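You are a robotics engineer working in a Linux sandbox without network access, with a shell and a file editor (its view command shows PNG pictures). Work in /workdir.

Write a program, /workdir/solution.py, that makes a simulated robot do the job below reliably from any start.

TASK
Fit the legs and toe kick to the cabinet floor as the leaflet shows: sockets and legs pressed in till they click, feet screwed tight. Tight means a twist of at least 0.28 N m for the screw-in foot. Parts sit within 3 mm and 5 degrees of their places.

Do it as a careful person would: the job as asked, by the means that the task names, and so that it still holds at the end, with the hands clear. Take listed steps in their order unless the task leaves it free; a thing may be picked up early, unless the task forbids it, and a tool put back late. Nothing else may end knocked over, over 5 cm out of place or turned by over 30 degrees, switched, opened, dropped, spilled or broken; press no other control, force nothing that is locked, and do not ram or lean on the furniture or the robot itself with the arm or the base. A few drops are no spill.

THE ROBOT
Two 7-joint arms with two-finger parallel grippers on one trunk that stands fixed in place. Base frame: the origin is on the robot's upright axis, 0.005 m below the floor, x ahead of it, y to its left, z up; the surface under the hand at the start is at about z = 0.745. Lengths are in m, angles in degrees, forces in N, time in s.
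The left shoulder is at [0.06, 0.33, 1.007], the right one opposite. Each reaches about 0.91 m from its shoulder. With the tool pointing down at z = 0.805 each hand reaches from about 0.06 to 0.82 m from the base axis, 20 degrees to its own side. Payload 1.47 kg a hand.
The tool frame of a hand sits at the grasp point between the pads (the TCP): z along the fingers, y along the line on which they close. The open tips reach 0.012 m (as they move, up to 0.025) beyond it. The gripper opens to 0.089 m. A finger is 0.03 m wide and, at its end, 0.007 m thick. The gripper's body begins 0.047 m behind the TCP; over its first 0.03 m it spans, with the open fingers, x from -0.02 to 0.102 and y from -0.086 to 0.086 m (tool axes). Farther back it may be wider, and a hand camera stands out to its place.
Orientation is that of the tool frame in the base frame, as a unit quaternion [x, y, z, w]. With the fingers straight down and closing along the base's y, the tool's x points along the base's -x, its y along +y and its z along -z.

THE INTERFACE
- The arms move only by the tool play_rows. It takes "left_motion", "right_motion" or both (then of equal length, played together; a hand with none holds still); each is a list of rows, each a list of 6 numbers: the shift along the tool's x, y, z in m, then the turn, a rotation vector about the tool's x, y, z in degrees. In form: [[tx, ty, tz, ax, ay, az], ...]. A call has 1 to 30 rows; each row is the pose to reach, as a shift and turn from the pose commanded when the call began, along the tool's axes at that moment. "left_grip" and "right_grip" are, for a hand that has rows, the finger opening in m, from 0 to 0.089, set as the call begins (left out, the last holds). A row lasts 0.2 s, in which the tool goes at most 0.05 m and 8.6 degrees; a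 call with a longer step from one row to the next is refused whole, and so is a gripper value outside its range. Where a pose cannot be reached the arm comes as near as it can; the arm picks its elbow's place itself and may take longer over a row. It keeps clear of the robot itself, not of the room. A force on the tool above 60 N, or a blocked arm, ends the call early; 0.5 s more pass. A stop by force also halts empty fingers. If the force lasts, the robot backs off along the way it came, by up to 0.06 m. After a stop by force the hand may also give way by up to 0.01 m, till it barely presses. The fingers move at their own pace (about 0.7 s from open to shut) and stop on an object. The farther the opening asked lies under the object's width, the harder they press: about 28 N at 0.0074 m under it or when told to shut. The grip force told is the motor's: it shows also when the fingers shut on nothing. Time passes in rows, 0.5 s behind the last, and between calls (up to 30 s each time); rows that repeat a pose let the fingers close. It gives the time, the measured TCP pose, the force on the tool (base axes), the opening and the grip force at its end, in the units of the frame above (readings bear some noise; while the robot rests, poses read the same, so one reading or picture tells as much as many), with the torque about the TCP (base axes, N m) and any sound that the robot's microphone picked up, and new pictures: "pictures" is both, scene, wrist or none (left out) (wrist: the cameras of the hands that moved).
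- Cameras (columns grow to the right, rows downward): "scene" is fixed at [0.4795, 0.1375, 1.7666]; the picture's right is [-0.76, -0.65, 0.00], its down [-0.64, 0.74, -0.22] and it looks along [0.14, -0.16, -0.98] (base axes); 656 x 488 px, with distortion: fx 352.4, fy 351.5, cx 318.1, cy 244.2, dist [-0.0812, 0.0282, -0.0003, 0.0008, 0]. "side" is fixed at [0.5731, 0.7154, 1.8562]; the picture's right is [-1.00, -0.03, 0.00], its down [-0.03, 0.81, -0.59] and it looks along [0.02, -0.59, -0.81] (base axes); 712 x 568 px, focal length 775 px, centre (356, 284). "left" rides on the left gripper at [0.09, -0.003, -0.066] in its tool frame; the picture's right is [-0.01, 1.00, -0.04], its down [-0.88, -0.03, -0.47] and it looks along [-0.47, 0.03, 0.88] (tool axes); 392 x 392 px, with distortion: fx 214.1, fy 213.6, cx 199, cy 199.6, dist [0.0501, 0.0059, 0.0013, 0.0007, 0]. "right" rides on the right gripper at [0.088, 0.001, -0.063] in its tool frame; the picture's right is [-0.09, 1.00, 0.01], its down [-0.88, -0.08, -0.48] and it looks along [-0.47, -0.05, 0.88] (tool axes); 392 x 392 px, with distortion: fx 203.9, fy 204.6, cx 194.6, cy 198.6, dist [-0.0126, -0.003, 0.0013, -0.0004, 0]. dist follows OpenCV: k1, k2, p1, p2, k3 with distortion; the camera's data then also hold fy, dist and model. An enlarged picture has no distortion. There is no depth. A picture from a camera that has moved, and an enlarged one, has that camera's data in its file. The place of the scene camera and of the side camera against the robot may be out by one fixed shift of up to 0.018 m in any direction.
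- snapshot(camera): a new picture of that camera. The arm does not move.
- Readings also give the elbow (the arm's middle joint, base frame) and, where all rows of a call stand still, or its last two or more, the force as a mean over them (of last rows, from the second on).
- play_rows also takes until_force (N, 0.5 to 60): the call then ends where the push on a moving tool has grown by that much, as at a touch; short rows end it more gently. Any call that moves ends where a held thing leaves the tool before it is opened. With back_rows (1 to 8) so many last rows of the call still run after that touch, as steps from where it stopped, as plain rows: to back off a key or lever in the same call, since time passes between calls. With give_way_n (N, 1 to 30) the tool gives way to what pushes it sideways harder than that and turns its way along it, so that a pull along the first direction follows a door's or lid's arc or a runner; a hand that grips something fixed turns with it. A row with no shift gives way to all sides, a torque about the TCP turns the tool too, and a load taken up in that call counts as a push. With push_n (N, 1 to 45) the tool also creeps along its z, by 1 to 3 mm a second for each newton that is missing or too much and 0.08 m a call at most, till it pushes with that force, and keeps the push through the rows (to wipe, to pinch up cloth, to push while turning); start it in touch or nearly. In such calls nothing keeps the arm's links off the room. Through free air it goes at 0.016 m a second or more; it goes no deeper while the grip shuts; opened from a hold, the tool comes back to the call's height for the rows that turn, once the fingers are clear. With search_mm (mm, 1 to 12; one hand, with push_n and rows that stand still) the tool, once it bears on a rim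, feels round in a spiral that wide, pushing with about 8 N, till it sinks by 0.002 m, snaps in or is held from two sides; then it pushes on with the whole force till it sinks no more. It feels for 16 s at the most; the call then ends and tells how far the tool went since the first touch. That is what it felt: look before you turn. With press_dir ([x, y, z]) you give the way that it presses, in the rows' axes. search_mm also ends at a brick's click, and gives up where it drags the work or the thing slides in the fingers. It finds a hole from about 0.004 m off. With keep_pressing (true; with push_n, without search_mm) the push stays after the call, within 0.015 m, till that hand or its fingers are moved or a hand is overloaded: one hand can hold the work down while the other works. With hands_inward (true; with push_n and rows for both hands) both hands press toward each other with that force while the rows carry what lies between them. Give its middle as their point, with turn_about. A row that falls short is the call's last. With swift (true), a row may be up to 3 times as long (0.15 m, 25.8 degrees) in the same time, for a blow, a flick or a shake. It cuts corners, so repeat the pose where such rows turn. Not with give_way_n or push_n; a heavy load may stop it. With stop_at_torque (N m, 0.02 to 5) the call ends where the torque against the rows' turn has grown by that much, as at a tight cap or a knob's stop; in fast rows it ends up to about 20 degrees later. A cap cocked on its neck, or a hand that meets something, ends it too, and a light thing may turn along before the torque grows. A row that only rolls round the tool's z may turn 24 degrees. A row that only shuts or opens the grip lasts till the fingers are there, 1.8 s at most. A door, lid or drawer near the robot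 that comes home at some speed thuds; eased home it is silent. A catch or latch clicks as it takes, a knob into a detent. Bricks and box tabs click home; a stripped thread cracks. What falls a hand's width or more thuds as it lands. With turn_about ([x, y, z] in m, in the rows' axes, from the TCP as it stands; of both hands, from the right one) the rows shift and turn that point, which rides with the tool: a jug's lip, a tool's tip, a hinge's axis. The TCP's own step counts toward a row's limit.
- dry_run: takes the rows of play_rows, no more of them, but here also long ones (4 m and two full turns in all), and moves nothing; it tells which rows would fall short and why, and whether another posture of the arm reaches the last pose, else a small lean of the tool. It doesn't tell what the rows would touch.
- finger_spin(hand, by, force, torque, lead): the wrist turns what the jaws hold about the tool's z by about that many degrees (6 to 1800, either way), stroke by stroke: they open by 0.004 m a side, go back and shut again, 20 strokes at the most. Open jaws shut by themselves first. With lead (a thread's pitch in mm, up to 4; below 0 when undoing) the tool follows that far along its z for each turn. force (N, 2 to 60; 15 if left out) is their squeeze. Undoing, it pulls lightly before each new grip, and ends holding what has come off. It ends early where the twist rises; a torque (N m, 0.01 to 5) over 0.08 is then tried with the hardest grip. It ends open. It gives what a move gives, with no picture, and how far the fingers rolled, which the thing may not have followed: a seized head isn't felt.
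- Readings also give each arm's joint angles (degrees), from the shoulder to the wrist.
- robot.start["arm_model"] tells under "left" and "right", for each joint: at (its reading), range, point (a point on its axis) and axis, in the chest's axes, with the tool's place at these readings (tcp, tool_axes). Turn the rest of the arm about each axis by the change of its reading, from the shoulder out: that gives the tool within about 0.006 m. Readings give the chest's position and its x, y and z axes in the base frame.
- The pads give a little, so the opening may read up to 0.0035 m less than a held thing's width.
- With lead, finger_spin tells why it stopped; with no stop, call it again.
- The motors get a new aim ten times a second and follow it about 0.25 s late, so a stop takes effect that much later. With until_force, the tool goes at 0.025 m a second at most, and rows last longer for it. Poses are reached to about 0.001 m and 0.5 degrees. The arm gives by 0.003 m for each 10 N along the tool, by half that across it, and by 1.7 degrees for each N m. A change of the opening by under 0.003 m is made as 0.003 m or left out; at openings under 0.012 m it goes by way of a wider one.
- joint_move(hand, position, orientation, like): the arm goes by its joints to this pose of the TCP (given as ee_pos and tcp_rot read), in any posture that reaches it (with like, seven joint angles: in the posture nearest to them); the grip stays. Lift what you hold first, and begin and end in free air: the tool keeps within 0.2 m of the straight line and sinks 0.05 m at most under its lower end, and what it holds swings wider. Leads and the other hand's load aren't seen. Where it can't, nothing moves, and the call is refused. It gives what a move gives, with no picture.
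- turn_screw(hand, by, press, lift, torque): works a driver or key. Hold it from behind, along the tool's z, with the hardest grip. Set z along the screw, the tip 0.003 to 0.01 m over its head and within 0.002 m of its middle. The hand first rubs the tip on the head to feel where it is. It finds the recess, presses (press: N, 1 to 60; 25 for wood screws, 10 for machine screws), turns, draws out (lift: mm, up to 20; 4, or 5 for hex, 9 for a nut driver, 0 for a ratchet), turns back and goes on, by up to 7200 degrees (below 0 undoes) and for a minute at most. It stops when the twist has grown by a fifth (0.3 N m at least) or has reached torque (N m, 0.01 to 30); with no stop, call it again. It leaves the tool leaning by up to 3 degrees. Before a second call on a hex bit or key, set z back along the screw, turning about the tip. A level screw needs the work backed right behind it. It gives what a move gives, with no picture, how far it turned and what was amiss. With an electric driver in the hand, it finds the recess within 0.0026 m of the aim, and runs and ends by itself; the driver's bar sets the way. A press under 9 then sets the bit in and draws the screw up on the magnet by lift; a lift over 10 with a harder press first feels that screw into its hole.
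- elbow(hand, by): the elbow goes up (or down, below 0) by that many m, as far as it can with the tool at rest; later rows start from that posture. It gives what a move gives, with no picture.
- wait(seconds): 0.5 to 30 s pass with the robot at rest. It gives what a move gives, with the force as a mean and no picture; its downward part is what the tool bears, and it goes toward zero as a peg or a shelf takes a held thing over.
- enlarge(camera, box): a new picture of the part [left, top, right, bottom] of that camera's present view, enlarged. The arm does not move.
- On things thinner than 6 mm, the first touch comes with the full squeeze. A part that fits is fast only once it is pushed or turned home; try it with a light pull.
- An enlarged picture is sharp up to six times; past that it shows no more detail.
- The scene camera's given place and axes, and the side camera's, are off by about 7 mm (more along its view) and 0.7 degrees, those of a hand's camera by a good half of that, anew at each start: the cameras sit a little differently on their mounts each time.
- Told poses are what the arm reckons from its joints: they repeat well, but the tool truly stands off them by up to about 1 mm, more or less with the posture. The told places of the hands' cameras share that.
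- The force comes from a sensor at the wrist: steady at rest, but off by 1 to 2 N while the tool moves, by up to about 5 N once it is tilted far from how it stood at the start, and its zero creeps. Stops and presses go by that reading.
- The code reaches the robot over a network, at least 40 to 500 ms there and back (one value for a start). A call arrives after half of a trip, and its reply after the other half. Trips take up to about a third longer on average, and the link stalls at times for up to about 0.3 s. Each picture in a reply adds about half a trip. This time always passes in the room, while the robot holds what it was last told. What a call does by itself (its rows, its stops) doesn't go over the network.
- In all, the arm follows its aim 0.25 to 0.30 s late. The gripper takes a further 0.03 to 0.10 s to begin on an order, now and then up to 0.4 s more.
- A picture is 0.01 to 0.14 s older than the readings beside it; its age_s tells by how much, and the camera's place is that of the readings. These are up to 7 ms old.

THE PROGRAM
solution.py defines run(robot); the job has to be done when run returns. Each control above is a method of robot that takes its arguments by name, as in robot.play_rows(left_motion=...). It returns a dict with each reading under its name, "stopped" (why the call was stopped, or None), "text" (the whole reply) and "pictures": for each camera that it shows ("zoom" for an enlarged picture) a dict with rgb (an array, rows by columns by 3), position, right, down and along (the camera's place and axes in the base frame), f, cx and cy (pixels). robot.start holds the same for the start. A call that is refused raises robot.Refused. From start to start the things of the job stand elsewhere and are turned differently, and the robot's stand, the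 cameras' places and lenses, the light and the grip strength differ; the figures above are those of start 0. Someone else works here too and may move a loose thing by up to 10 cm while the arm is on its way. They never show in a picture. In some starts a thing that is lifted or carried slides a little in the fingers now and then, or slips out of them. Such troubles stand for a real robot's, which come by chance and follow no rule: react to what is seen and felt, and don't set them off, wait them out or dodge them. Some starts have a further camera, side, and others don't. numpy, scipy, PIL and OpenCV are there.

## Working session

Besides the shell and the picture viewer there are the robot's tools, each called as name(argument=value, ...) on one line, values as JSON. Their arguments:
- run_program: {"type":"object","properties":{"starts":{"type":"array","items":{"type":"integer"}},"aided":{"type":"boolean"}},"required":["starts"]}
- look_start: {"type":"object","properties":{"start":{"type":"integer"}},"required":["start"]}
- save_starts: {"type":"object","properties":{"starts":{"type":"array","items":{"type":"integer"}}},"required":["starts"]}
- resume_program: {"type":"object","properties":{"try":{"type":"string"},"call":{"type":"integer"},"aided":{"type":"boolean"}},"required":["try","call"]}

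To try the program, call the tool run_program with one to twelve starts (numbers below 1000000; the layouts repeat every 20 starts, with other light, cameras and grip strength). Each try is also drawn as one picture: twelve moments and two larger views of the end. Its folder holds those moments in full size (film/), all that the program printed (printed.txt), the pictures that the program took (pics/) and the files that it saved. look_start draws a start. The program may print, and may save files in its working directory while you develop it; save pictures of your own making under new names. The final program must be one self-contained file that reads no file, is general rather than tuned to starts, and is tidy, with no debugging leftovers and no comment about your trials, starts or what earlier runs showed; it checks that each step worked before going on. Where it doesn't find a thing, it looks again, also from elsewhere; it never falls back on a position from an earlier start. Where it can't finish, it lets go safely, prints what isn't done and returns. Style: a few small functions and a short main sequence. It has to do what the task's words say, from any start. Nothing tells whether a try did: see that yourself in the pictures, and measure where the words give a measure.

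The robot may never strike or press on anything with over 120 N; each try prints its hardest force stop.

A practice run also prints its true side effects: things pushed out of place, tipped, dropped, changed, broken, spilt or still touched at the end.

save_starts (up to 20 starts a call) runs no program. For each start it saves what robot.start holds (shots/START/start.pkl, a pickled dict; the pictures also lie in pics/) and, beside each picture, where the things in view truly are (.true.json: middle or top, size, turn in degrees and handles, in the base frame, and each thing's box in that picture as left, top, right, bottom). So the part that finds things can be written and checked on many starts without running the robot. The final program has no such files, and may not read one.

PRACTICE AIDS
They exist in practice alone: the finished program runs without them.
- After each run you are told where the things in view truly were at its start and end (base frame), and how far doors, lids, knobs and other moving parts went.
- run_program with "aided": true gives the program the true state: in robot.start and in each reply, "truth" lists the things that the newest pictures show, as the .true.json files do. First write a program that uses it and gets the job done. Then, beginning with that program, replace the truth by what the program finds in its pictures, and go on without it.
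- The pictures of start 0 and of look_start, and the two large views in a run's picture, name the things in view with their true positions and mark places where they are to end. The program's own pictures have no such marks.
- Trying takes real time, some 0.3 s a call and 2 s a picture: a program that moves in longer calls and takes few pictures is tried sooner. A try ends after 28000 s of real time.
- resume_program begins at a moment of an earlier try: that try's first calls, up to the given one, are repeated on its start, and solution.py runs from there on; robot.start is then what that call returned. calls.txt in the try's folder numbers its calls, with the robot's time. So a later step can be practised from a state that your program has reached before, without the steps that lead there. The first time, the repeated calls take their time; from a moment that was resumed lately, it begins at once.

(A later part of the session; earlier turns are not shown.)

```bash
cd /workdir && cat src/a_geometry.py src/b_vision.py src/c_parts.py
```

```text
"""Fit the sockets, legs, toe kick and feet to the cabinet floor, in the leaflet's order.

The hand cameras are calibrated on the panel's holes. Parts are found by fitting the outlines of
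simple solid models to the pictures, and every move is planned against the same models.
Poses are 4x4 matrices in the base frame, lengths in m, angles in degrees.
"""
from collections import namedtuple
from copy import copy
from dataclasses import dataclass, replace
from functools import cached_property, lru_cache, partial
from itertools import permutations, product
from operator import itemgetter

import cv2
import numpy as np
from scipy import ndimage
from scipy.optimize import least_squares
from scipy.spatial.transform import Rotation

UP = np.array([0.0, 0.0, 1.0])
OPEN = 0.089


class Setback(Exception):
    """A step went wrong, so the robot has to look again and plan anew."""


# ---------------------------------------------------------------- poses and shapes

def frame(position=(0, 0, 0), axes=np.eye(3)):
    pose = np.zeros(axes.shape[:-2] + (4, 4))
    pose[..., :3, :3], pose[..., :3, 3], pose[..., 3, 3] = axes, position, 1
    return pose


def shift(x=0.0, y=0.0, z=0.0):
    return frame((x, y, z))


def turn(x=0.0, y=0.0, z=0.0):
    return frame(axes=cv2.Rodrigues(np.radians([x, y, z]))[0])


def about(point, rotation):
    return shift(*point) @ turn(*rotation) @ shift(*-point)


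def inverse(pose):
    return frame(-pose[:3, 3] @ pose[:3, :3], pose[:3, :3].T)


def apply(pose, points):
    return points @ pose[:3, :3].T + pose[:3, 3]


def as_row(pose):
    return np.r_[pose[:3, 3], Rotation.from_matrix(pose[:3, :3]).as_rotvec(degrees=True)]


def from_row(row):
    return shift(*row[:3]) @ turn(*row[3:])


def length(vectors):
    return np.linalg.norm(vectors, axis=-1)


def angle(a, b):
    return np.degrees(np.arccos(np.clip(a @ b, -1, 1)))


class Solid:
    """An upright prism with rounded corners. `bevel` (inward, upward) narrows its lower end.

    One without height is a dark mark on an upper face.
    """

    def __init__(self, half, heights, corner=0.0, at=(0, 0), bevel=(0, 0), white=False):
        self.middle = np.r_[at, np.mean(heights)]
        self.half = np.r_[half, (heights[1] - heights[0]) / 2]
        self.corner, self.white, self.mark = corner, white, heights[0] == heights[1]
        around = np.radians(np.arange(5, 360, 10) if corner else np.arange(45, 360, 90))
        spokes = np.c_[np.cos(around), np.sin(around)]
        rings = {(heights[0], bevel[0]), (heights[0] + bevel[1], 0), (heights[1], 0)}
        self.corners = np.vstack([
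            np.c_[at + np.sign(spokes) * (self.half[:2] - corner) + spokes * (corner - inset), np.full(len(around), z)]
            for z, inset in sorted(rings)])

    def scaled(self, factor):
        other = copy(self)
        other.middle, other.half = self.middle * factor, self.half * factor
        other.corner, other.corners = self.corner * factor, self.corners * factor
        return other

    @cached_property
    def points(self):
        """The corners, and a coarse grid that fills the solid."""
        ticks = [np.linspace(-half, half, int(half / 0.01) + 2) for half in self.half]
        grid = self.middle + np.array(list(product(*ticks)))
        return np.vstack([grid[self.distance(grid) < 1e-6], self.corners[::3]])

    def distance(self, points):
        over = np.abs(points - self.middle) - self.half + [self.corner, self.corner, 0]
        aside = length(np.maximum(over[:, :2], 0)) - self.corner
        return np.hypot(np.maximum(aside, 0), np.maximum(over[:, 2], 0))

    def cone(self, eye, top_only):
        """The corners on the outline seen from `eye`, and the outward normals of the sight planes between them."""
        rays = (self.corners[-4:] if top_only else self.corners) - eye
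        ahead = np.clip(eye, self.middle - self.half, self.middle + self.half) - eye + 1e-9
        across = np.linalg.svd(ahead[None])[2][1:]
        flat = rays @ across.T / (rays @ ahead / length(ahead))[:, None]
        rim = rays[cv2.convexHull(np.float32(flat), returnPoints=False)[:, 0]]
        normals = np.cross(rim, np.roll(rim, -1, axis=0))
        normals *= (-np.sign(normals @ rays.mean(axis=0)) / (length(normals) + 1e-15))[:, None]
        return rim + eye, normals


def rod(radius, heights, **details):
    return Solid((radius, radius), heights, radius, **details)


@dataclass(eq=False)
class Thing:
    kind: str
    solids: list
    pose: np.ndarray

    def at(self, pose):
        return replace(self, pose=pose)

    @property
    def points(self):
        return apply(self.pose, np.vstack([solid.points for solid in self.solids]))

    @property
    def middle(self):
        return apply(self.pose, self.solids[0].middle)

    @property
    def bottom(self):
        return self.points[:, 2].min()

    @property
    def tilt(self):
        return angle(self.pose[:3, 2], UP)

    def distance(self, points):
        local = apply(inverse(self.pose), points)
        return np.min([solid.distance(local) for solid in self.solids], axis=0)

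    def covers(self, spot, margin=1e-6):
        """Whether the spot is within the margin of the thing, seen from above."""
        return self.distance(np.r_[spot[:2], self.middle[2]] + np.outer(np.arange(-20, 21) * 0.003, UP)).min() < margin

    def cones(self, eye, white_tops=False):
        local = apply(inverse(self.pose), eye)
        for solid in self.solids:
            rim, normals = solid.cone(local, white_tops and solid.white)
            yield apply(self.pose, rim), normals @ self.pose[:3, :3].T, solid


def fingertip(opening):
    """How far the fingertips reach beyond the TCP."""
    return np.sqrt(0.055 ** 2 - (opening / 2 - 0.007) ** 2) - 0.029


@lru_cache(maxsize=None)
def hand_solids(opening):
    """Fingers, knuckles, body, wrist and camera in the tool frame."""
    tip, pad = fingertip(opening), opening / 2
    steps = ((0.004, 0.014, 0.0), (0.0065, 0.036, 0.014), (0.013, 0.06, 0.036), (0.021, 0.11, 0.055))
    fingers = [Solid((0.016, half), (tip - back, tip - front), at=(0, side * (pad + half)))
               for side in (-1, 1) for half, back, front in steps]
    return fingers + [Solid((0.02, 0.04), (-0.1, -0.047)), Solid((0.038, 0.06), (-0.16, -0.08), 0.02),
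                      rod(0.06, (-0.3, -0.15)), Solid((0.026, 0.024), (-0.11, -0.05), at=(0.097, 0))]


def hand(pose, opening):
    return Thing("hand", hand_solids(round(opening, 3)), pose)


# ---------------------------------------------------------------- pictures

EDGE_BIAS = 0.03  # slack, in pixels, for blur that moves all edges in or out alike


class View:
    """An undistorted picture. Wood is warm (red over blue) even in shadow; the parts are neutral."""

    def __init__(self, picture, correction=np.eye(4), fingers=None):
        self.focal = np.array([picture["f"], picture.get("fy", picture["f"])])
        self.centre = np.array([picture["cx"], picture["cy"]]) - 0.5
        lens = np.r_[np.c_[np.diag(self.focal), self.centre], [[0, 0, 1]]]
        self.size = np.array(picture["rgb"].shape[1::-1])
        source = cv2.initUndistortRectifyMap(lens, np.array(picture.get("dist", [0.0] * 5)), None, lens,
                                             self.size.tolist(), cv2.CV_32FC1)
        rgb = cv2.remap(np.float32(picture["rgb"]), *source, cv2.INTER_LINEAR, borderMode=cv2.BORDER_REPLICATE)
        self.rgb = cv2.GaussianBlur(rgb, (0, 0), 0.7)
        self.warmth = np.log((self.rgb[..., 0] + 8) / (self.rgb[..., 2] + 8))
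        self.light = np.log(self.rgb.mean(axis=2) + 12)
        self.neutral = np.clip((np.percentile(self.warmth, 5) + 0.3 - self.warmth) / 0.15, 0, 1)
        self.grey = self.neutral * np.clip((np.percentile(self.light, 90) - 0.15 - self.light) / 0.35, 0, 1)
        self.white = self.neutral - self.grey
        self.table = (1 - self.neutral) * (self.light > np.percentile(self.light[self.neutral <= self.neutral.min()], 70) - 0.2)
        axes = Rotation.from_matrix(np.c_[picture["right"], picture["down"], picture["along"]]).as_matrix()
        self.pose = frame(picture["position"], axes) @ correction
        self.fingers = [normals for _, normals, _ in fingers.cones(self.eye)] if fingers else []

    @property
    def eye(self):
        return self.pose[:3, 3]

    def project(self, points, pose=None):
        local = apply(inverse(self.pose if pose is None else pose), points)
        return local[..., :2] / np.maximum(local[..., 2:], 1e-3) * self.focal + self.centre

    def on_level(self, pixels, z):
        rays = np.c_[(pixels - self.centre) / self.focal, np.ones(len(pixels))] @ self.pose[:3, :3].T
        return self.eye + rays * (z - self.eye[2]) / rays[:, 2:]

    def read(self, layer, pixels):
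        pixels = np.float32(pixels)
        return cv2.remap(layer, pixels[..., 0], pixels[..., 1], cv2.INTER_LINEAR, borderMode=cv2.BORDER_REPLICATE)

    def blinds(self, things=()):
        """The sight planes round the fingers and round other things that may hide something."""
        return self.fingers + [normals for thing in things for _, normals, _ in thing.cones(self.eye)]

    def shows(self, points, blinds):
        pixels, rays = self.project(points), points - self.eye
        shown = ((pixels > 6) & (pixels < self.size - 7)).all(axis=-1)
        rays = rays / length(rays)[..., None]
        for normals in blinds:
            shown[shown] = (rays[shown] @ normals.T).max(axis=-1) > 0.008
        return shown


def outline(view, things, blinds, above=0.0):
    """Points on the visible outline of the things, their outward directions in the picture, and which are white."""
    cones = [(*cone, thing) for thing in things for cone in thing.cones(view.eye, white_tops=True)
             if not cone[2].mark or (view.eye - cone[0][0]) @ thing.pose[:3, 2] > 0.3 * length(view.eye - cone[0][0])]
    points, outward, owner = [], [], []
    for index, (rim, normals, solid, _) in enumerate(cones):
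        loop = np.vstack([rim, rim[:1]])
        run = np.r_[0, np.cumsum(length(np.diff(loop, axis=0)))]
        ticks = np.arange(0.001, run[-1], 0.004 if solid.white else 0.002)
        points.append(np.transpose([np.interp(ticks, run, column) for column in loop.T]))
        outward.append(normals[np.searchsorted(run, ticks) - 1] @ view.pose[:3, :2])
        owner.append(np.full(len(ticks), index))
    points, outward, owner = map(np.concatenate, (points, outward, owner))
    keep = view.shows(points, blinds) & (points[:, 2] > above)
    for index, (_, normals, solid, thing) in enumerate(cones):
        if not (solid.white or solid.mark):
            spared = np.array([cone[2].mark and cone[3] is thing for cone in cones])[owner] | (owner == index)
            keep &= spared | (((points - view.eye) @ normals.T).max(axis=1) > 2e-4)
    white = np.array([cone[2].white for cone in cones])[owner]
    return points[keep], outward[keep] / length(outward[keep])[:, None], white[keep]


def edge_offsets(view, pixels, outward, white, reach, either):
    """How many pixels outward of each outline point the nearest fitting edge lies; NaN where there is none."""
    steps = np.arange(-np.ceil(reach) - 4, np.ceil(reach) + 4.1, 0.5)
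    lines = pixels[:, None] + steps[:, None] * outward[:, None]
    warmth, light, rgb = (view.read(layer, lines) for layer in (view.warmth, view.light, view.rgb))
    warmer = np.maximum(warmth[:, 8:] - warmth[:, :-8], 0) / 0.3
    contrast = (light[:, 8:] - light[:, :-8]) * np.where(white, -1, 1)[:, None] / 0.7
    contrast = np.maximum(contrast, -contrast * either)
    strength = np.hypot(warmer, contrast)[:, 4:-4]
    best = np.argmax(np.tanh(strength) * (1 - 0.5 * (steps[8:-8] / steps[8]) ** 2), axis=1)
    rows, near = np.arange(len(pixels))[:, None], best[:, None] + 8 + np.arange(-6, 7)
    jump = rgb[rows, near[:, -1:]] - rgb[rows, near[:, :1]]
    slope = ((rgb[rows, near + 1] - rgb[rows, near - 1]) * jump).sum(axis=2)
    slope = np.maximum(slope - 0.5 * slope.max(axis=1, keepdims=True), 1e-9)
    offsets = (slope * steps[near]).sum(axis=1) / slope.sum(axis=1)
    return np.where(strength[rows[:, 0], best] > 0.35, offsets, np.nan)


def fit(views, things, slack, axes=np.eye(3), others=(), above=0.0, reaches=(0.006, 0.004, 0.002, 0.001), either=False):
    """Move the things together until their outlines lie on the views' edges.

    `slack` is how far they may be expected to be off along and about the `axes`.
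    With `either`, a dark thing's background may be darker still.
    Returns the first thing at its fitted pose, and the share of the outline that was found.
    """
    pivot, slack = frame(things[0].middle, axes), np.array(slack, float)
    blinds = [view.blinds(others) for view in views]
    amounts, move, share = np.zeros(7), np.eye(4), 0.0
    for reach in reaches:
        slopes, misses, spans = [], [], []
        for view, blind in zip(views, blinds):
            points, outward, white = outline(view, [thing.at(move @ thing.pose) for thing in things], blind, above)
            if len(points) < 8:
                continue
            pixels, arms = view.project(points), points - apply(move, pivot[:3, 3])
            span = np.clip(reach * view.focal[0] / np.median(length(points - view.eye)), 2, 40)
            motions = [*axes.T, *(np.radians(np.cross(axis, arms)) for axis in axes.T)]
            rates = [((view.project(points + 1e-3 * scale * motion) - pixels) * outward).sum(axis=1) * 1e3
                     for scale, motion in zip(slack, motions)]
            slopes.append(np.c_[np.transpose(rates), np.full(len(points), EDGE_BIAS)])
            misses.append(edge_offsets(view, pixels, outward, white, span, either) - EDGE_BIAS * amounts[6])
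            spans.append(np.full(len(points), span))
        if not slopes:
            return things[0], 0.0
        slopes, misses, spans = map(np.concatenate, (slopes, misses, spans))
        misses, step = np.nan_to_num(misses, nan=1e3), np.zeros(7)
        for narrowing in (1.5, 1.0, 0.7, 0.7):
            weighted = slopes.T * np.maximum(1 - ((misses - slopes @ step) / (narrowing * spans)) ** 2, 0) ** 2
            step = np.linalg.solve(weighted @ slopes + np.eye(7), weighted @ misses - amounts)
        amounts += step
        move = pivot @ from_row(amounts[:6] * slack) @ inverse(pivot)
        share = np.exp(-((misses - slopes @ step) / (0.6 * spans)) ** 2).sum() / (len(spans) + 6 * len(views))
    return things[0].at(move @ things[0].pose), share


# ---------------------------------------------------------------- the parts at their nominal size

PANEL_THICKNESS, BOARD_THICKNESS = 0.018, 0.022
SEATS = np.array([[x, y, 0] for y in (0.04, -0.08) for x in (-0.088, 0.088)])
HOLES = np.vstack([SEATS + [x, 0, 0] for x in (-0.027, 0.027)])
SHAPES = {
    "panel": [Solid((0.1333, 0.125), (-PANEL_THICKNESS, 0), white=True),
              *(rod(0.0045, (0, 0), at=hole[:2]) for hole in HOLES)],
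    "socket": [rod(0.022, (0, 0.026)), Solid((0.036, 0.025), (0, 0.004), 0.012),
               *(rod(0.004, (-0.01, 0), at=(x, 0)) for x in (-0.027, 0.027))],
    "leg": [rod(0.017, (0, 0.078), bevel=(0.002, 0.004)), rod(0.0115, (0.078, 0.078))],
    "toe kick": [Solid((0.1515, 0.008), (0, 0.084), at=(0, 0.0405), white=True),
                 *(rod(0.022, (0.044, 0.06), at=(x, 0)) for x in (-0.088, 0.088))],
    "foot": [rod(0.0265, (0.023, 0.038)), rod(0.017, (0.016, 0.023)), rod(0.011, (0, 0.016))],
}

# home: its height in its seat; entry: how far above home it meets the seat's rim; lodged: below this it is inside;
# width, reach: where the fingers take it; spare: by how much they may fall short of that;
# leans: how far the hand may lean against its axis; spins: the turns about its axis after which it looks the same.
Kind = namedtuple("Kind", "home entry lodged width reach spare leans spins")
LEANS, ROUND = (0, 15, -15, 30, -30, 45, -45), range(0, 360, 15)
KINDS = {
    "socket": Kind(0, 0.01, 0.006, 0.045, 0.008, 0.008, (*LEANS, -65, -122, 180), (0, 180)),
    "leg": Kind(0.004, 0.022, 0.01, 0.034, 0.042, 0.0055, (*LEANS, -38, -55, -75, -90, -116, 105, 120, 142, 180), ROUND),
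    "toe kick": Kind(0, 0.038, 0.004, 0.016, 0.06, 0.005, (0, 15, 30, 45), (0,)),
    "foot": Kind(0.066, 0.016, 0.0145, 0.0535, 0.022, 0.005, (*LEANS, -65, -90, -122, 180), ROUND),
}

# The ways to lie loose: kind, tilt about its x and y, headings to try, and by how much it must fit better to be believed.
RESTS = [("socket", (0, 0), range(0, 180, 30), 0), ("socket", (25, 0), range(0, 360, 30), 0.03),
         ("socket", (97, 0), range(0, 360, 30), 0.06), ("socket", (0, 122), range(0, 360, 30), 0.06),
         ("socket", (180, 0), range(0, 180, 30), 0.06),
         ("leg", (0, 0), [0], 0), ("leg", (0, 90), range(0, 180, 30), 0), ("leg", (0, 180), [0], 0.03),
         ("foot", (0, 0), [0], 0), ("foot", (0, 54), range(0, 360, 45), 0.06),
         ("foot", (0, 90), range(0, 360, 45), 0.06), ("foot", (0, 180), [0], 0.08)]

# The tilts in which a part may be put down to take it anew.
STOPS = {"socket": [(0, 0), (25, 0), (0, 45), (0, 102), (0, 180)], "leg": [(0, 0), (0, 90), (0, 180)], "toe kick": [],
         "foot": [(0, 0), (0, 54), (0, 102), (0, 180)]}


def model(kind, scale, pose=np.eye(4)):
    return Thing(kind, [solid.scaled(scale) for solid in SHAPES[kind]], pose)


def grasps(kind, scale):
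    """The tool poses, in a part's frame, in which it can be held, each with its cost."""
    rules = KINDS[kind]
    spots = [(np.eye(4), 0)] + [(turn(z=90), 60)] * (kind == "socket")
    if kind == "toe kick":
        spots = [(shift(x, SHAPES[kind][0].middle[1] * scale) @ turn(z=heading), 600 * abs(x))
                 for x in (0, -0.03, 0.03) for heading in (0, 180)]
    for (spot, cost), lean in product(spots, rules.leans):
        tool = turn(x=180) @ turn(y=lean)
        height = rules.reach * scale + np.abs(tool[2, :3]) @ [0.016, 0, 0.01] * (kind == "leg" or abs(lean) < 70)
        if abs(lean) > 70 and kind == "socket" and cost:
            continue
        yield spot @ shift(z=height) @ tool @ shift(z=0.01 - fingertip(rules.width * scale)), cost + abs(lean) / 2


def squared_up(part):
    """The same part; if it is round, spun about its axis so that its y axis is level."""
    if len(KINDS[part.kind].spins) <= 2:
        return part
    return part.at(part.pose @ turn(z=np.degrees(np.arctan2(part.pose[2, 1], part.pose[2, 0]))))


def reversed_leg(leg):
    return squared_up(leg.at(about(leg.middle, 180 * leg.pose[:3, 1]) @ leg.pose))
```

```bash
cd /workdir && cat src/e_find.py; cat dev/hook.py dev/brief.py dev/off.py dev/rec.py dev/calls.py
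```

```text
# ---------------------------------------------------------------- finding things

def dark_dots(view):
    darkness = 0.7 - np.exp(-cv2.morphologyEx(view.light, cv2.MORPH_BLACKHAT, np.ones((17, 17))))
    cores = cv2.dilate(np.uint8(darkness > 0.25), np.ones((3, 3))) & (darkness > 0)
    count, labels, boxes, _ = cv2.connectedComponentsWithStats(cores)
    dots = [label for label in range(1, count) if 6 < boxes[label, 4] < 200 and boxes[label, 2:4].max() < 17]
    return np.reshape(ndimage.center_of_mass(darkness, labels, dots), (-1, 2))[:, ::-1]


def find_panel(view, level):
    """The bare panel's rough pose and scale from the pattern of its holes, or None."""
    spots, pattern = view.on_level(dark_dots(view), level) @ [1, 1j, 0], HOLES @ [1, 1j, 0]
    matches = [(0.3, None)]
    for first, last in permutations(spots, 2):
        stretch = (last - first) / (pattern[-1] - pattern[0])
        middle, scale = first - stretch * pattern[0], abs(stretch)
        if 0.8 < scale < 1.25 and (np.abs(middle + stretch * pattern[:, None] - spots).min(axis=1) < 0.004).sum() >= 6:
            pose = shift(middle.real, middle.imag, level) @ turn(z=np.angle(stretch, deg=True))
            matches.append((fit([view], [model("panel", scale, pose)], np.zeros(6), reaches=[0.008])[1], (pose, scale)))
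    return max(matches, key=itemgetter(0))[1]


def calibrate(sessions, pose, scale):
    """From each hand's views of the holes: the panel's pose and scale, and the corrections of the cameras' places."""
    shots = [(number, view, dark_dots(view), view.shows(apply(pose, HOLES * scale), view.fingers))
             for number, views in enumerate(sessions) for view in views]

    def unpack(values):
        own = values[2:].reshape(len(sessions), 9)
        panels = [pose @ shift(x, y, values[0]) @ turn(z=heading) for x, y, heading in own[:, :3]]
        return panels, scale + values[1], [from_row(row) for row in own[:, 3:]]

    def misses(values):
        (panels, size, corrections), found = unpack(values), []
        for number, view, dots, shown in shots:
            holes = view.project(apply(panels[number], HOLES[shown] * size), view.pose @ corrections[number])
            found += [dots[length(dots - hole).argmin()] - hole for hole in holes if len(dots)]
        return np.ravel(found)

    values = np.zeros(2 + 9 * len(sessions))
    for tolerance in (6, 2, 0.4):
        values = least_squares(misses, values, loss="cauchy", f_scale=tolerance, x_scale="jac").x
    if np.mean(length(misses(values).reshape(-1, 2)) < 1) < 0.8:
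        raise Setback("the views of the panel's holes disagree")
    panels, size, corrections = unpack(values)
    return panels[0], size, corrections


CELL = 0.003
GRID = np.moveaxis(np.mgrid[0.1:1.05:CELL, -0.75:0.75:CELL], 0, -1)


def from_above(views, layer, z, hiding=(), unseen=0):
    """What the views show on average at each cell of the grid, taken at this height."""
    points = np.dstack([GRID, np.full(GRID.shape[:2], z)])
    seen, total = np.zeros((2, *GRID.shape[:2]))
    for view in views:
        shown = length(points - view.eye) < 1.7 * (view.eye[2] - z)
        shown[shown] = view.shows(points[shown], view.blinds(hiding))
        seen += shown
        total += shown * view.read(getattr(view, layer), view.project(points))
    return np.where(seen, total / np.maximum(seen, 1), unseen)


def blobs(chart, least):
    """Where the chart has a blob of about a part's size, the clearest first."""
    contrast = ndimage.gaussian_filter(chart, 0.014 / CELL) - ndimage.gaussian_filter(chart, 0.035 / CELL)
    peaks = (contrast == ndimage.maximum_filter(contrast, 9)) & (contrast > least)
    return GRID[peaks][np.argsort(-contrast[peaks])]


def best_views(views, point, count=4):
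    shown = [view for view in views if view.shows(point[None], view.fingers)[0]]
    return sorted(shown, key=lambda view: length((view.eye - point)[:2]))[:count]


def resting(thing, spot, level):
    """The thing moved so that it is centred on the spot and its lowest point is at the level."""
    return thing.at(shift(*(spot - thing.middle[:2]), level - thing.bottom) @ thing.pose)


def find_white(views, thing, headings):
    """Find the panel or the toe kick by its white top face: anywhere at its height, turned by one of the headings."""
    board, matches = thing.solids[0], []
    chart = np.float32(from_above(views, "white", thing.middle[2] + board.half[2]))
    offsets = np.moveaxis(np.mgrid[-80:81, -80:81], 0, -1) * CELL
    for heading in headings:
        turned = thing.at(turn(z=heading) @ thing.pose)
        beyond = (np.abs(offsets @ turned.pose[:2, :2]) - board.half[:2]).max(axis=2)
        face, border = beyond < 0, np.abs(beyond - 0.01) < 0.01
        match = cv2.filter2D(chart, -1, face / face.sum() - border / border.sum())
        matches.append((resting(turned, GRID.reshape(-1, 2)[match.argmax()], thing.bottom), match.max()))
    return max(matches, key=itemgetter(1))[0]


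def find_toe_kick(views, scale, level):
    """The toe kick as it stands on its board, and how well it fits."""
    guess = find_white(views, model("toe kick", scale, shift(z=level)), range(0, 180, 2))
    guesses = guess, resting(guess.at(turn(z=180) @ guess.pose), guess.middle[:2], level)
    return max((fit(best_views(views, guess.middle), [guess], [0.005, 0.005, 0.001, 0, 0, 2],
                    reaches=(0.008, 0.005, 0.003)) for guess in guesses), key=itemgetter(1))


def nest_level(part):
    """The height below which the part may be hidden in a hole."""
    return part.pose[2, 3] + (0.016 if part.kind in ("leg", "foot") else -0.002) if part.tilt < 8 else 0.0


def greyness(views, part, others):
    """How much of the part looks grey, where nothing hides it."""
    core = part.middle + 0.7 * (part.points - part.middle)
    shown = np.array([view.shows(core, view.blinds(others)) for view in views])
    grey = np.array([view.read(view.neutral, view.project(core)[None])[0] for view in views])
    return grey[shown].sum() / (shown.sum() + 0.1 * len(core))


def identify(views, spot, scale, level, others):
    """The small part that fits best at this spot, and how well it fits."""
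    views, matches = best_views(views, np.r_[spot, level + 0.03]), []
    for kind, tilt, headings, doubt in RESTS:
        guesses = [resting(model(kind, scale, turn(z=heading) @ turn(*tilt)), spot, level + 0.003)
                   for heading in headings]
        adjust = partial(fit, views, others=others, above=nest_level(guesses[0]) - 0.003)
        rough = [adjust([guess], [0.01, 0.01, 0.003, 0, 0, 15], reaches=(0.013, 0.008, 0.005)) for guess in guesses]
        guess = max(rough, key=itemgetter(1))[0]
        for slide, rocking in [(0, 0), (0, 2)] + [(-0.011, 0), (0.011, 0)] * (kind == "leg"):
            part, share = adjust([guess.at(guess.pose @ shift(z=slide))], [0.01, 0.01, 0.003, rocking, rocking, 15],
                                 reaches=(0.006, 0.004, 0.002))
            sunk = part.bottom < level - 0.006
            matches.append((part, share * greyness(views, part, others) - doubt - 0.025 * rocking - sunk))
    return max(matches, key=itemgetter(1))


def shows_bore(view, leg):
    """Whether the end of the leg that faces the view is open: it then has a rim, while a closed end is even."""
    end = np.sign((view.eye - leg.middle) @ leg.pose[:3, 2])
    around = np.radians(np.arange(0, 360, 10))
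    circles = np.c_[np.cos(around), np.sin(around), np.full(36, end)] * [[[0.55, 0.55, 1]], [[0.78, 0.78, 1]]]
    pixels = view.project(apply(leg.pose, leg.solids[0].middle + circles * leg.solids[0].half))
    inner, rim = view.read(cv2.GaussianBlur(view.light, (0, 0), 1.5), pixels)
    print("   bore", np.median(np.abs(rim - inner)).round(3), np.median(rim - inner).round(3))
    return np.median(np.abs(rim - inner)) > 0.06


def sheets(views, panel):
    """The cells with something wide that is neither wood nor the panel: the leaflet, and the floor."""
    neutral = ndimage.gaussian_filter(from_above(views, "neutral", panel.pose[2, 3], unseen=1), 2) > 0.4
    cells = np.c_[GRID.reshape(-1, 2), np.full(neutral.size, panel.pose[2, 3])]
    neutral &= panel.distance(cells).reshape(neutral.shape) > 0.01
    return cv2.morphologyEx(np.uint8(neutral), cv2.MORPH_OPEN, disc(0.05)) > 0


def disc(radius):
    return cv2.getStructuringElement(cv2.MORPH_ELLIPSE, (2 * round(radius / CELL) + 1,) * 2)


def cell_of(points):
    cells = np.clip(np.rint((points[..., :2] - GRID[0, 0]) / CELL).astype(int), 0, np.array(GRID.shape[:2]) - 1)
    return cells[..., 0], cells[..., 1]


# ======== dev hook
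import pickle as _pk, time as _time, traceback as _tb
np.set_printoptions(precision=4, suppress=True, linewidth=170)
class _Rec:
    def __init__(s, robot):
        s._r = robot; s.Refused = robot.Refused; s.start = robot.start; s._f = open('rec.pkl', 'wb'); s.n = 0; s.t = 0; s.truth = robot.start.get('truth'); s._put('start', {}, robot.start)
    def _put(s, name, k, r):
        if isinstance(r, dict):
            s.t = r.get('time_s', s.t); s.truth = r.get('truth') or s.truth
            r = {**r, 'pictures': {c: {**p, 'rgb': cv2.imencode('.png', p['rgb'])[1]} for c, p in (r.get('pictures') or {}).items()}}
        _pk.dump((name, k, r), s._f); s._f.flush()
    def __getattr__(s, name):
        def f(**k):
            s.n += 1
            try: r = getattr(s._r, name)(**k)
            except s.Refused as e:
                s._put(name, k, str(e)); print('REFUSED', s.n, name, e); raise
            s._put(name, k, r)
            if 'out of reach' in r['text']: print('OUT OF REACH', s.n)
            if r.get('heard'): print('   heard', s.n, r['heard'])
            return r
        return f
def _wrap(cls, name, after):
    f = getattr(cls, name)
    def g(*a, **k):
        r = f(*a, **k); after(r, *a); return r
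    setattr(cls, name, g)
_wrap(Fitter, 'survey', lambda r, s: print(f'[{_R.n}] survey s={s.bench.scale:.4f}', s.bench.panel.middle, *sorted(f'{p.kind[0]}{p.tilt:.0f}({p.middle[0]*1e3:.0f},{p.middle[1]*1e3:.0f},{(p.bottom-s.bench.table)*1e3:.0f})' for p in s.bench.loose)))
_wrap(Bench, 'next_move', lambda r, *a: print(f'[{_R.n} t={_R.t:.0f}]', r[0].arm.side, r[0].part.kind, r[0].part.middle[:2], '->', r[2], 'tilts', *[round(angle(o.tool[:3, 2], -UP)) for o in r[:2]]))
_fit = fit; _fits = open('fits.pkl', 'wb'); _F = []
_wrap(Fitter, '__init__', lambda r, s, *a: _F.append(s))
def fit(views, things, slack, axes=np.eye(3), *a, **k):
    import sys
    r = _fit(views, things, slack, axes, *a, **k); who = sys._getframe(1).f_code.co_name
    if who in ('pick', 'track_load', 'track_panel', 'find_open_end'):
        d = np.r_[(r[0].middle - things[0].middle) @ axes * 1e3, as_row(r[0].pose @ inverse(things[0].pose))[3:] @ axes]
        print(f'   {_R.n} {who} {r[1]:.2f}', *[f'{x:.1f}' for x in d])
        P = lambda t: (t.kind, t.pose); _pk.dump(dict(n=_R.n, who=who, things=[P(t) for t in things], got=P(r[0]), others=[P(t) for t in (a[0] if a else k.get('others', ()))], scale=_F[0].bench.scale, corr={x.side: x.correction for x in _F[0].arms}, fitted=[P(t) for t in [_F[0].bench.panel] + _F[0].bench.fitted]), _fits); _fits.flush()
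        if hasattr(type(_R), 'replay'): _R.fits.append((_R.n, who, views, things, r[0], a[0] if a else k.get('others', ())))
    return r
_log = open('log.txt', 'w'); _print = print
def print(*a, **k):
    _print(*a, **k, file=_log, flush=True)
    if str(a[0])[:1].isupper() or a[0] == 'calls': _print(f'[{_R.n}]', ' '.join(map(str, a))[-600:] if 'Traceback' in str(a[0]) else 'drop' if 'left the tool' in str(a) else ' '.join(map(str, a))[:90])
_run = run
def run(robot):
    global _R
    _R = robot if hasattr(type(robot), 'replay') else _Rec(robot); t = _time.time()
    try: _run(_R)
    except Exception: print(_tb.format_exc())
    print('calls', _R.n, 'sim', _R.t, 'real', round(_time.time() - t), 'cpu', round(_time.process_time()))
ROUNDS = 7
import sys,glob,re
for f in sorted(glob.glob(f'/workdir/runs/{int(sys.argv[1]):03d}_*/log.txt')):
    s=f.split('start')[1].split('/')[0]
    if sys.argv[2:] and s not in sys.argv[2:]: continue
    out=[f'== {s}:']; T=[]
    for l in open(f):
        w=l.replace('[',' ').replace(']',' ').replace('toe kick','kick').split()
        if not w: continue
        if w[0]=='tighten': T.append(w); continue
        if T: out.append(f'T{len(T)}:{T[-1][1]}'); T=[]
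        if '->' in w and 'tilts' in w: out.append(f"|{w[0]}{w[2][0].upper()}{w[3][0]}{w[7] if w[7]!='None' else '~'}"+(f"({w[-2]},{w[-1]})" if w[-2:]!=['0','0'] else ''))
        elif w[0]=='gauge': out.append('g'+w[1])
        elif w[0]=='gap': out.append('%.0f'%float(w[5]))
        elif w[0]=='down' and float(w[2])>2: out.append('d%.0f'%float(w[2]))
        elif len(w)>2 and w[1] in('pick','track_load','track_panel') and float(w[2])<0.5: out.append(f'{w[1][-5:]}{w[0]}={w[2]}')
        elif w[0]=='Setback:': out.append('!!'+('DROP' if 'left the tool' in l else ' '.join(w[1:9])))
        elif w[0]=='bore': out.append('b'+w[1][1:4])
        elif w[0][0].isupper(): out.append(l.strip()[:40])
    print(*out)
import sys,glob; sys.path[:0]=['dev','.']
from rec import *
from truths import truth
open('/tmp/sol.py','w').write(_s:=''.join(open(f).read() for f in sorted(glob.glob('src/*.py')))); exec(compile(_s,'/tmp/sol.py','exec'))
np.set_printoptions(precision=4,suppress=True,linewidth=170)
ST=[34,21,23,22,26,29,31,33,36,20]
def shots(s,C={}):
    out=[]; last={}
    for i,(n,k,r) in enumerate(records(s)):
        if not isinstance(r,dict): continue
        if n in('snapshot','enlarge'):
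            h=k['camera']; T=frame(last[h+'_ee_pos'],Rotation.from_quat(last[h+'_tcp_rot']).as_matrix())
            v=View(r['pictures'][h if n=='snapshot' else 'zoom'],C.get(h,np.eye(4)),Thing('f',hand(T,last[h+'_grip_width']).solids[:10],T)); v.side=h; v.n=i; v.tool=T; out.append(v)
        else: last.update(r)
    return out
def draw(v,things,others=(),k=2,box=None):
    im=cv2.resize(np.clip(255*(v.rgb[...,::-1]/255)**0.6,0,255).astype(np.uint8),None,fx=k,fy=k)
    for t in things:
        p,o,w=outline(v,t if isinstance(t,list) else [t],v.blinds(others))
        for u in v.project(p): cv2.circle(im,tuple(np.int32((u+.5)*k*8-4)),5,(0,255,0),-1,cv2.LINE_AA,3)
    return im
def crop(v,things,others=(),r=0.07,size=260,at=None):
    first=things[0][0] if isinstance(things[0],list) else things[0]; m=first.middle if at is None else at
    c=v.project(m); R=r*v.focal[0]/((m-v.eye)@v.pose[:3,2]); k=size/2/R
    im=cv2.warpAffine(np.clip(255*(v.rgb[...,::-1]/255)**0.6,0,255).astype(np.uint8),np.array([[k,0,size/2-k*c[0]],[0,k,size/2-k*c[1]]]),(size,size))
    for t in things:
        p,o,w=outline(v,t if isinstance(t,list) else [t],v.blinds(others))
        for u in v.project(p): cv2.circle(im,tuple(np.int32(((u-c)*k+size/2)*8)),5,(0,255,0),-1,cv2.LINE_AA,3)
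    return im
def calibrated(s,n=(9,17)):
    V=shots(s); g=find_panel(V[0],0.76); P,sc,C=calibrate([V[:n[0]],V[n[0]:n[1]]],*g)
    return shots(s,dict(zip([V[0].side,V[n[0]].side],C))),model('panel',sc,P),sc
if __name__=='__main__':
    for s in ST:
        V,p,sc=calibrated(s); t=[t for t in truth(s) if 'panel' in t['name']][0]; print(s,round((p.middle[2]-t['centre'][2])*1e3,1),round(sc*266.6-t['size'][0]*1e3,1),end=' | ')

def fits(s,who,run='*'):
    """the logged fits of a run, rebuilt with the current src: dicts with view, things, got, others, truth, tool"""
    d=sorted(glob.glob(f'/workdir/runs/{run}_start{s}/fits.pkl'))[-1]; f=open(d,'rb'); R=records(s,d.split('/')[-2][:3])
    while True:
        try: x=pickle.load(f)
        except EOFError: return
        if x['who'] not in who or R[x['n']][0]!='snapshot': continue
        n=x['n']; h=R[n][1]['camera']; last=next(r for _,_,r in R[n::-1] if h+'_tcp_rot' in r); T=frame(last[h+'_ee_pos'],Rotation.from_quat(last[h+'_tcp_rot']).as_matrix()); m=lambda p:model(p[0],x['scale'],p[1])
        yield dict(x,s=s,tool=T,truth=R[n][2].get('truth'),view=View(R[n][2]['pictures'][h],x['corr'][h],Thing('f',hand(T,last[h+'_grip_width']).solids[:10],T)),got=m(x['got']),**{k:[m(p) for p in x.get(k,[])] for k in('things','others','fitted')})
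import pickle,glob,sys,time,cv2,numpy as np
def records(start,run='*'):
    f=open(sorted(glob.glob(f'/workdir/runs/{run}_start{start}/rec.pkl'))[-1],'rb'); out=[]
    while True:
        try: n,k,r=pickle.load(f)
        except EOFError: return out
        if isinstance(r,dict):
            for p in r['pictures'].values(): p['rgb']=cv2.imdecode(p['rgb'],1)
        out.append((n,k,r))
def start_of(run): return int(glob.glob(f'/workdir/runs/{run:03d}_*')[0].split('start')[1])
def sheet(ims,n=4,out='v/a.png',scale=1):
    ims=[np.dstack([i]*3) if i.ndim==2 else i for i in ims]; h=max(i.shape[0] for i in ims); w=max(i.shape[1] for i in ims)
    ims=[np.pad(np.uint8(i),((0,h-i.shape[0]),(0,w-i.shape[1]),(0,0))) for i in ims]
    while len(ims)%n: ims.append(ims[0]*0)
    cv2.imwrite(out,cv2.resize(np.vstack([np.hstack(ims[i:i+n]) for i in range(0,len(ims),n)]),None,fx=scale,fy=scale,interpolation=cv2.INTER_AREA))
def label(im,t):
    im=np.ascontiguousarray(im); cv2.putText(im,str(t),(4,22),0,0.7,(0,255,255),2); return im
if __name__=='__main__':
    a=[float(x) for x in sys.argv[1:]]+[0,1e9,6,0.6][len(sys.argv)-2:]
    sheet([label(np.uint8(255*(p['rgb'][...,::-1]/255)**0.75),i) for i,(n,k,r) in enumerate(records(int(a[0]))) if i and a[1]<=i<=a[2] and isinstance(r,dict) for p in r['pictures'].values()],int(a[3]),scale=a[4])
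import sys; sys.path[:0]=['/workdir/dev']
from rec import *
from scipy.spatial.transform import Rotation
np.set_printoptions(precision=1,suppress=True,linewidth=200)
R=records(int(sys.argv[1]))
for i in range(int(sys.argv[2]),min(int(sys.argv[3])+1,len(R))):
    n,k,r=R[i]
    if not isinstance(r,dict): print(i,n,r); continue
    h=k.get('hand') or k.get('camera') or ('left' if 'left_motion' in k else 'right')
    if n in('snapshot','enlarge'): print(i,n,h); continue
    m=k.get(h+'_motion'); z=Rotation.from_quat(r[h+'_tcp_rot']).as_matrix()[:,2]
    print(i,n[:5],h[0],f't={r["time_s"]:.0f}',len(m) if m else '',{a.split('_')[-1]:round(b,3) for a,b in k.items() if isinstance(b,(int,float))} or '',np.array(r[h+'_ee_pos'])*1e3,'tilt%.0f'%np.degrees(np.arccos(min(1,-z[2]))),'F',np.array(r[h+'_ft_force']),'w%.1f'%(r[h+'_grip_width']*1e3),r.get('heard') or '',(r['stopped'] or '')[25:70], *([np.round(r[h+'_joint angles']).astype(int)] if len(sys.argv)>4 else []))
```

```bash
cd /workdir; python3 dev/brief.py 19; cat dev/sub.py
```

```text
== 22: b.04 b.02 b.64 b.13 |73Rs2 g-1.6 1 |95Rs0 g-0.9 1 |115Rs1 g-1.6 8 2 |144Ls3 g-1.1 2 |169Rl1(47,45) g0.3 1 |198Rl3(52,38) g0.2 1 |228Rl0(52,38) g0.5 1 |257Rl2(52,38) !!DROP b.06 |298Rl2(52,38) d15 d15 d15 d15 d15 !!the fingers do not get down to the Traceback (most recent call last): File "solution.py", line 1299, in run File "solution.py", line 1245, in run File "solution.py", line 1236, in attemp File "solution.py", line 1276, in g File "solution.py", line 987, in survey File "solution.py", line 765, in survey File "solution.py", line 786, in find_sm File "solution.py", line 669, in identif File "solution.py", line 653, in greynes IndexError: arrays used as indices must 
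== 25: b.52 b.03 |62Rs0 g-1.3 2 |84Ls2 g-0.8 1 |108Ls1 g-1.0 1 |128Ls3 g-1.0 1 |151Rl~(64,26) |169Ll2(52,38) g0.3 0 !!the leg did not click b.45 b.02 !!the leg did not click b.47 b.03 !!the leg did not click b.47 b.03 !!the leg did not click b.46 b.03 !!the leg did not click b.47 b.03 !!the leg did not click b.50 b.03 !!the leg did not click Not done: leg 1, leg 2, leg 3, leg 4, to
== 26: b.53 b.17 b.02 b.32 |64Rs2 g-0.6 1 |86Ls0 g-0.4 1 |108Ls1 g-0.7 1 |131Ls3 g-0.7 1 |155Rl~(15,0) |172Ll2(52,38) !!DROP b.02 b.32 b.11 b.54 |223Ll2(52,38) g-1.1 2 |252Rl3(45,45) g0.1 1 |280Rl1(54,38) g0.1 1 |309Rl0(54,38) g1.6 0 !!the leg did not click !!the leg did not click !!the leg did not click !!the leg did not click !!the leg did not click !!the leg did not click Not done: leg 1, toe kick 1, foot 1, foo
== 27: b.02 |59Ls1 g-0.7 1 |81Ls3 g-0.1 1 |103Ls0 g-0.3 1 |123Ls2 g0.1 1 |144Rl~(15,0) |160Rl2(52,38) g0.1 1 |189Rl3 g-0.2 1 |215Rl0 g-0.8 1 |241Rl1 !!a pose is out of reach b.02 |281Ll1(45,45) g0.5 1 |311Lk0(15,15) g-0.1 0 |329Lf2 g2.1 _load344=0.33 14 T24:0.14 !!the foot is not screwed down tight T1:0.76 |446Lf3 g-1.7 _load461=0.46 12 T8:0.8 |493Lf1 g-0.9 12 T8:0.76 |541Rf0 g-0.8 _load555=0.45 12 T8:0.62 All parts are fitted.
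== 28: b.01 b.17 |62Ls0 g-0.9 1 |86Ls2 g-0.8 1 |106Ls1 g-0.7 1 |128Ls3 g-0.6 1 |151Rl~(15,15) !!DROP b.03 b.14 |198Rl1(54,38) !!DROP b.14 b.03 |249Rl~(33,15) |262Rl1(45,45) REFUSED 274 joint_move it found no way t !!it found no way there; nothing moved Traceback (most recent call last): File "solution.py", line 1299, in run File "solution.py", line 1245, in run File "solution.py", line 1236, in attemp File "solution.py", line 1276, in g File "solution.py", line 987, in survey File "solution.py", line 765, in survey File "solution.py", line 786, in find_sm File "solution.py", line 669, in identif File "solution.py", line 653, in greynes IndexError: arrays used as indices must 
== 29: b.25 b.01 |59Rs0 g-0.7 2 |81Ls2 g-0.4 1 |105Ls3 g-0.6 1 |127Rs1(25,0) g0.5 1 |152Rl~(15,15) |165Rl1(52,38) g0.4 1 |196Rl3(52,38) g0.6 1 |225Rl0 g-0.7 1 |251Rl2 g-1.9 1 |277Rk0 g-1.0 0 |293Rf1 g-0.5 12 T7:0.69 |338Rf3(15,15) g-0.5 12 T8:0.71 |389Rf2(15,15) g-0.9 12 T7:0.69 |439Lf0(24,45) g-0.6 13 T8:0.88 All parts are fitted.
== 30: b.09 b.34 |60Rs2 g-0.4 9 10 _load82=0.47 1 |91Rs0 g-1.5 1 |111Ls1 g-0.5 1 |136Ls3 g0.6 1 |158Rl~(15,15) |174Ll2(52,38) g0.6 1 |203Rl1(52,38) g-0.6 1 |234Rl3 g-0.8 1 |258Rl0 g-1.2 1 |282Rk0 g-1.1 1 |297Rf1 g-1.5 12 T7:0.75 |343Rf3 !!the foot is not properly in the hand |376Lf3(15,15) g-0.1 12 T8:1.05 |425Rf2(15,15) g-1.9 _load441=0.42 12 T8:0.95 |478Rf0(24,30) g-0.7 12 T8:1.13 All parts are fitted.
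== 32: b.35 b.83 b.03 |61Ls0 g-0.9 1 |83Ls1 g-0.7 2 |105Ls3 g-3.0 1 |127Ls2(38,30) g-1.4 2 |160Rl~(15,15) |173Rl3(52,38) g0.8 1 |202Rl1(47,45) g-0.1 1 |232Ll2(52,38) g0.1 1 |266Rl0 g0.1 1 |292Rk0 g-1.2 1 |308Lf3 g-1.1 _load324=0.38 10 T9:0.73 |356Lf1 g-1.1 _load368=0.42 10 T9:0.85 |400Lf0 g-0.9 _load414=0.47 10 T8:1.04 |445Rf2 g-0.5 _load461=0.45 10 T8:0.98 All parts are fitted.
def sub(f,*pairs):
    s=open(f).read()
    for a,b in zip(pairs[::2],pairs[1::2]):
        assert a in s,(f,a); s=s.replace(a,b)
    open(f,'w').write(s)
def cut(f,a,b,new):
    s=open(f).read(); i=s.index(a); j=s.index(b,i) if b else len(s); open(f,'w').write(s[:i]+new+s[j:])
```

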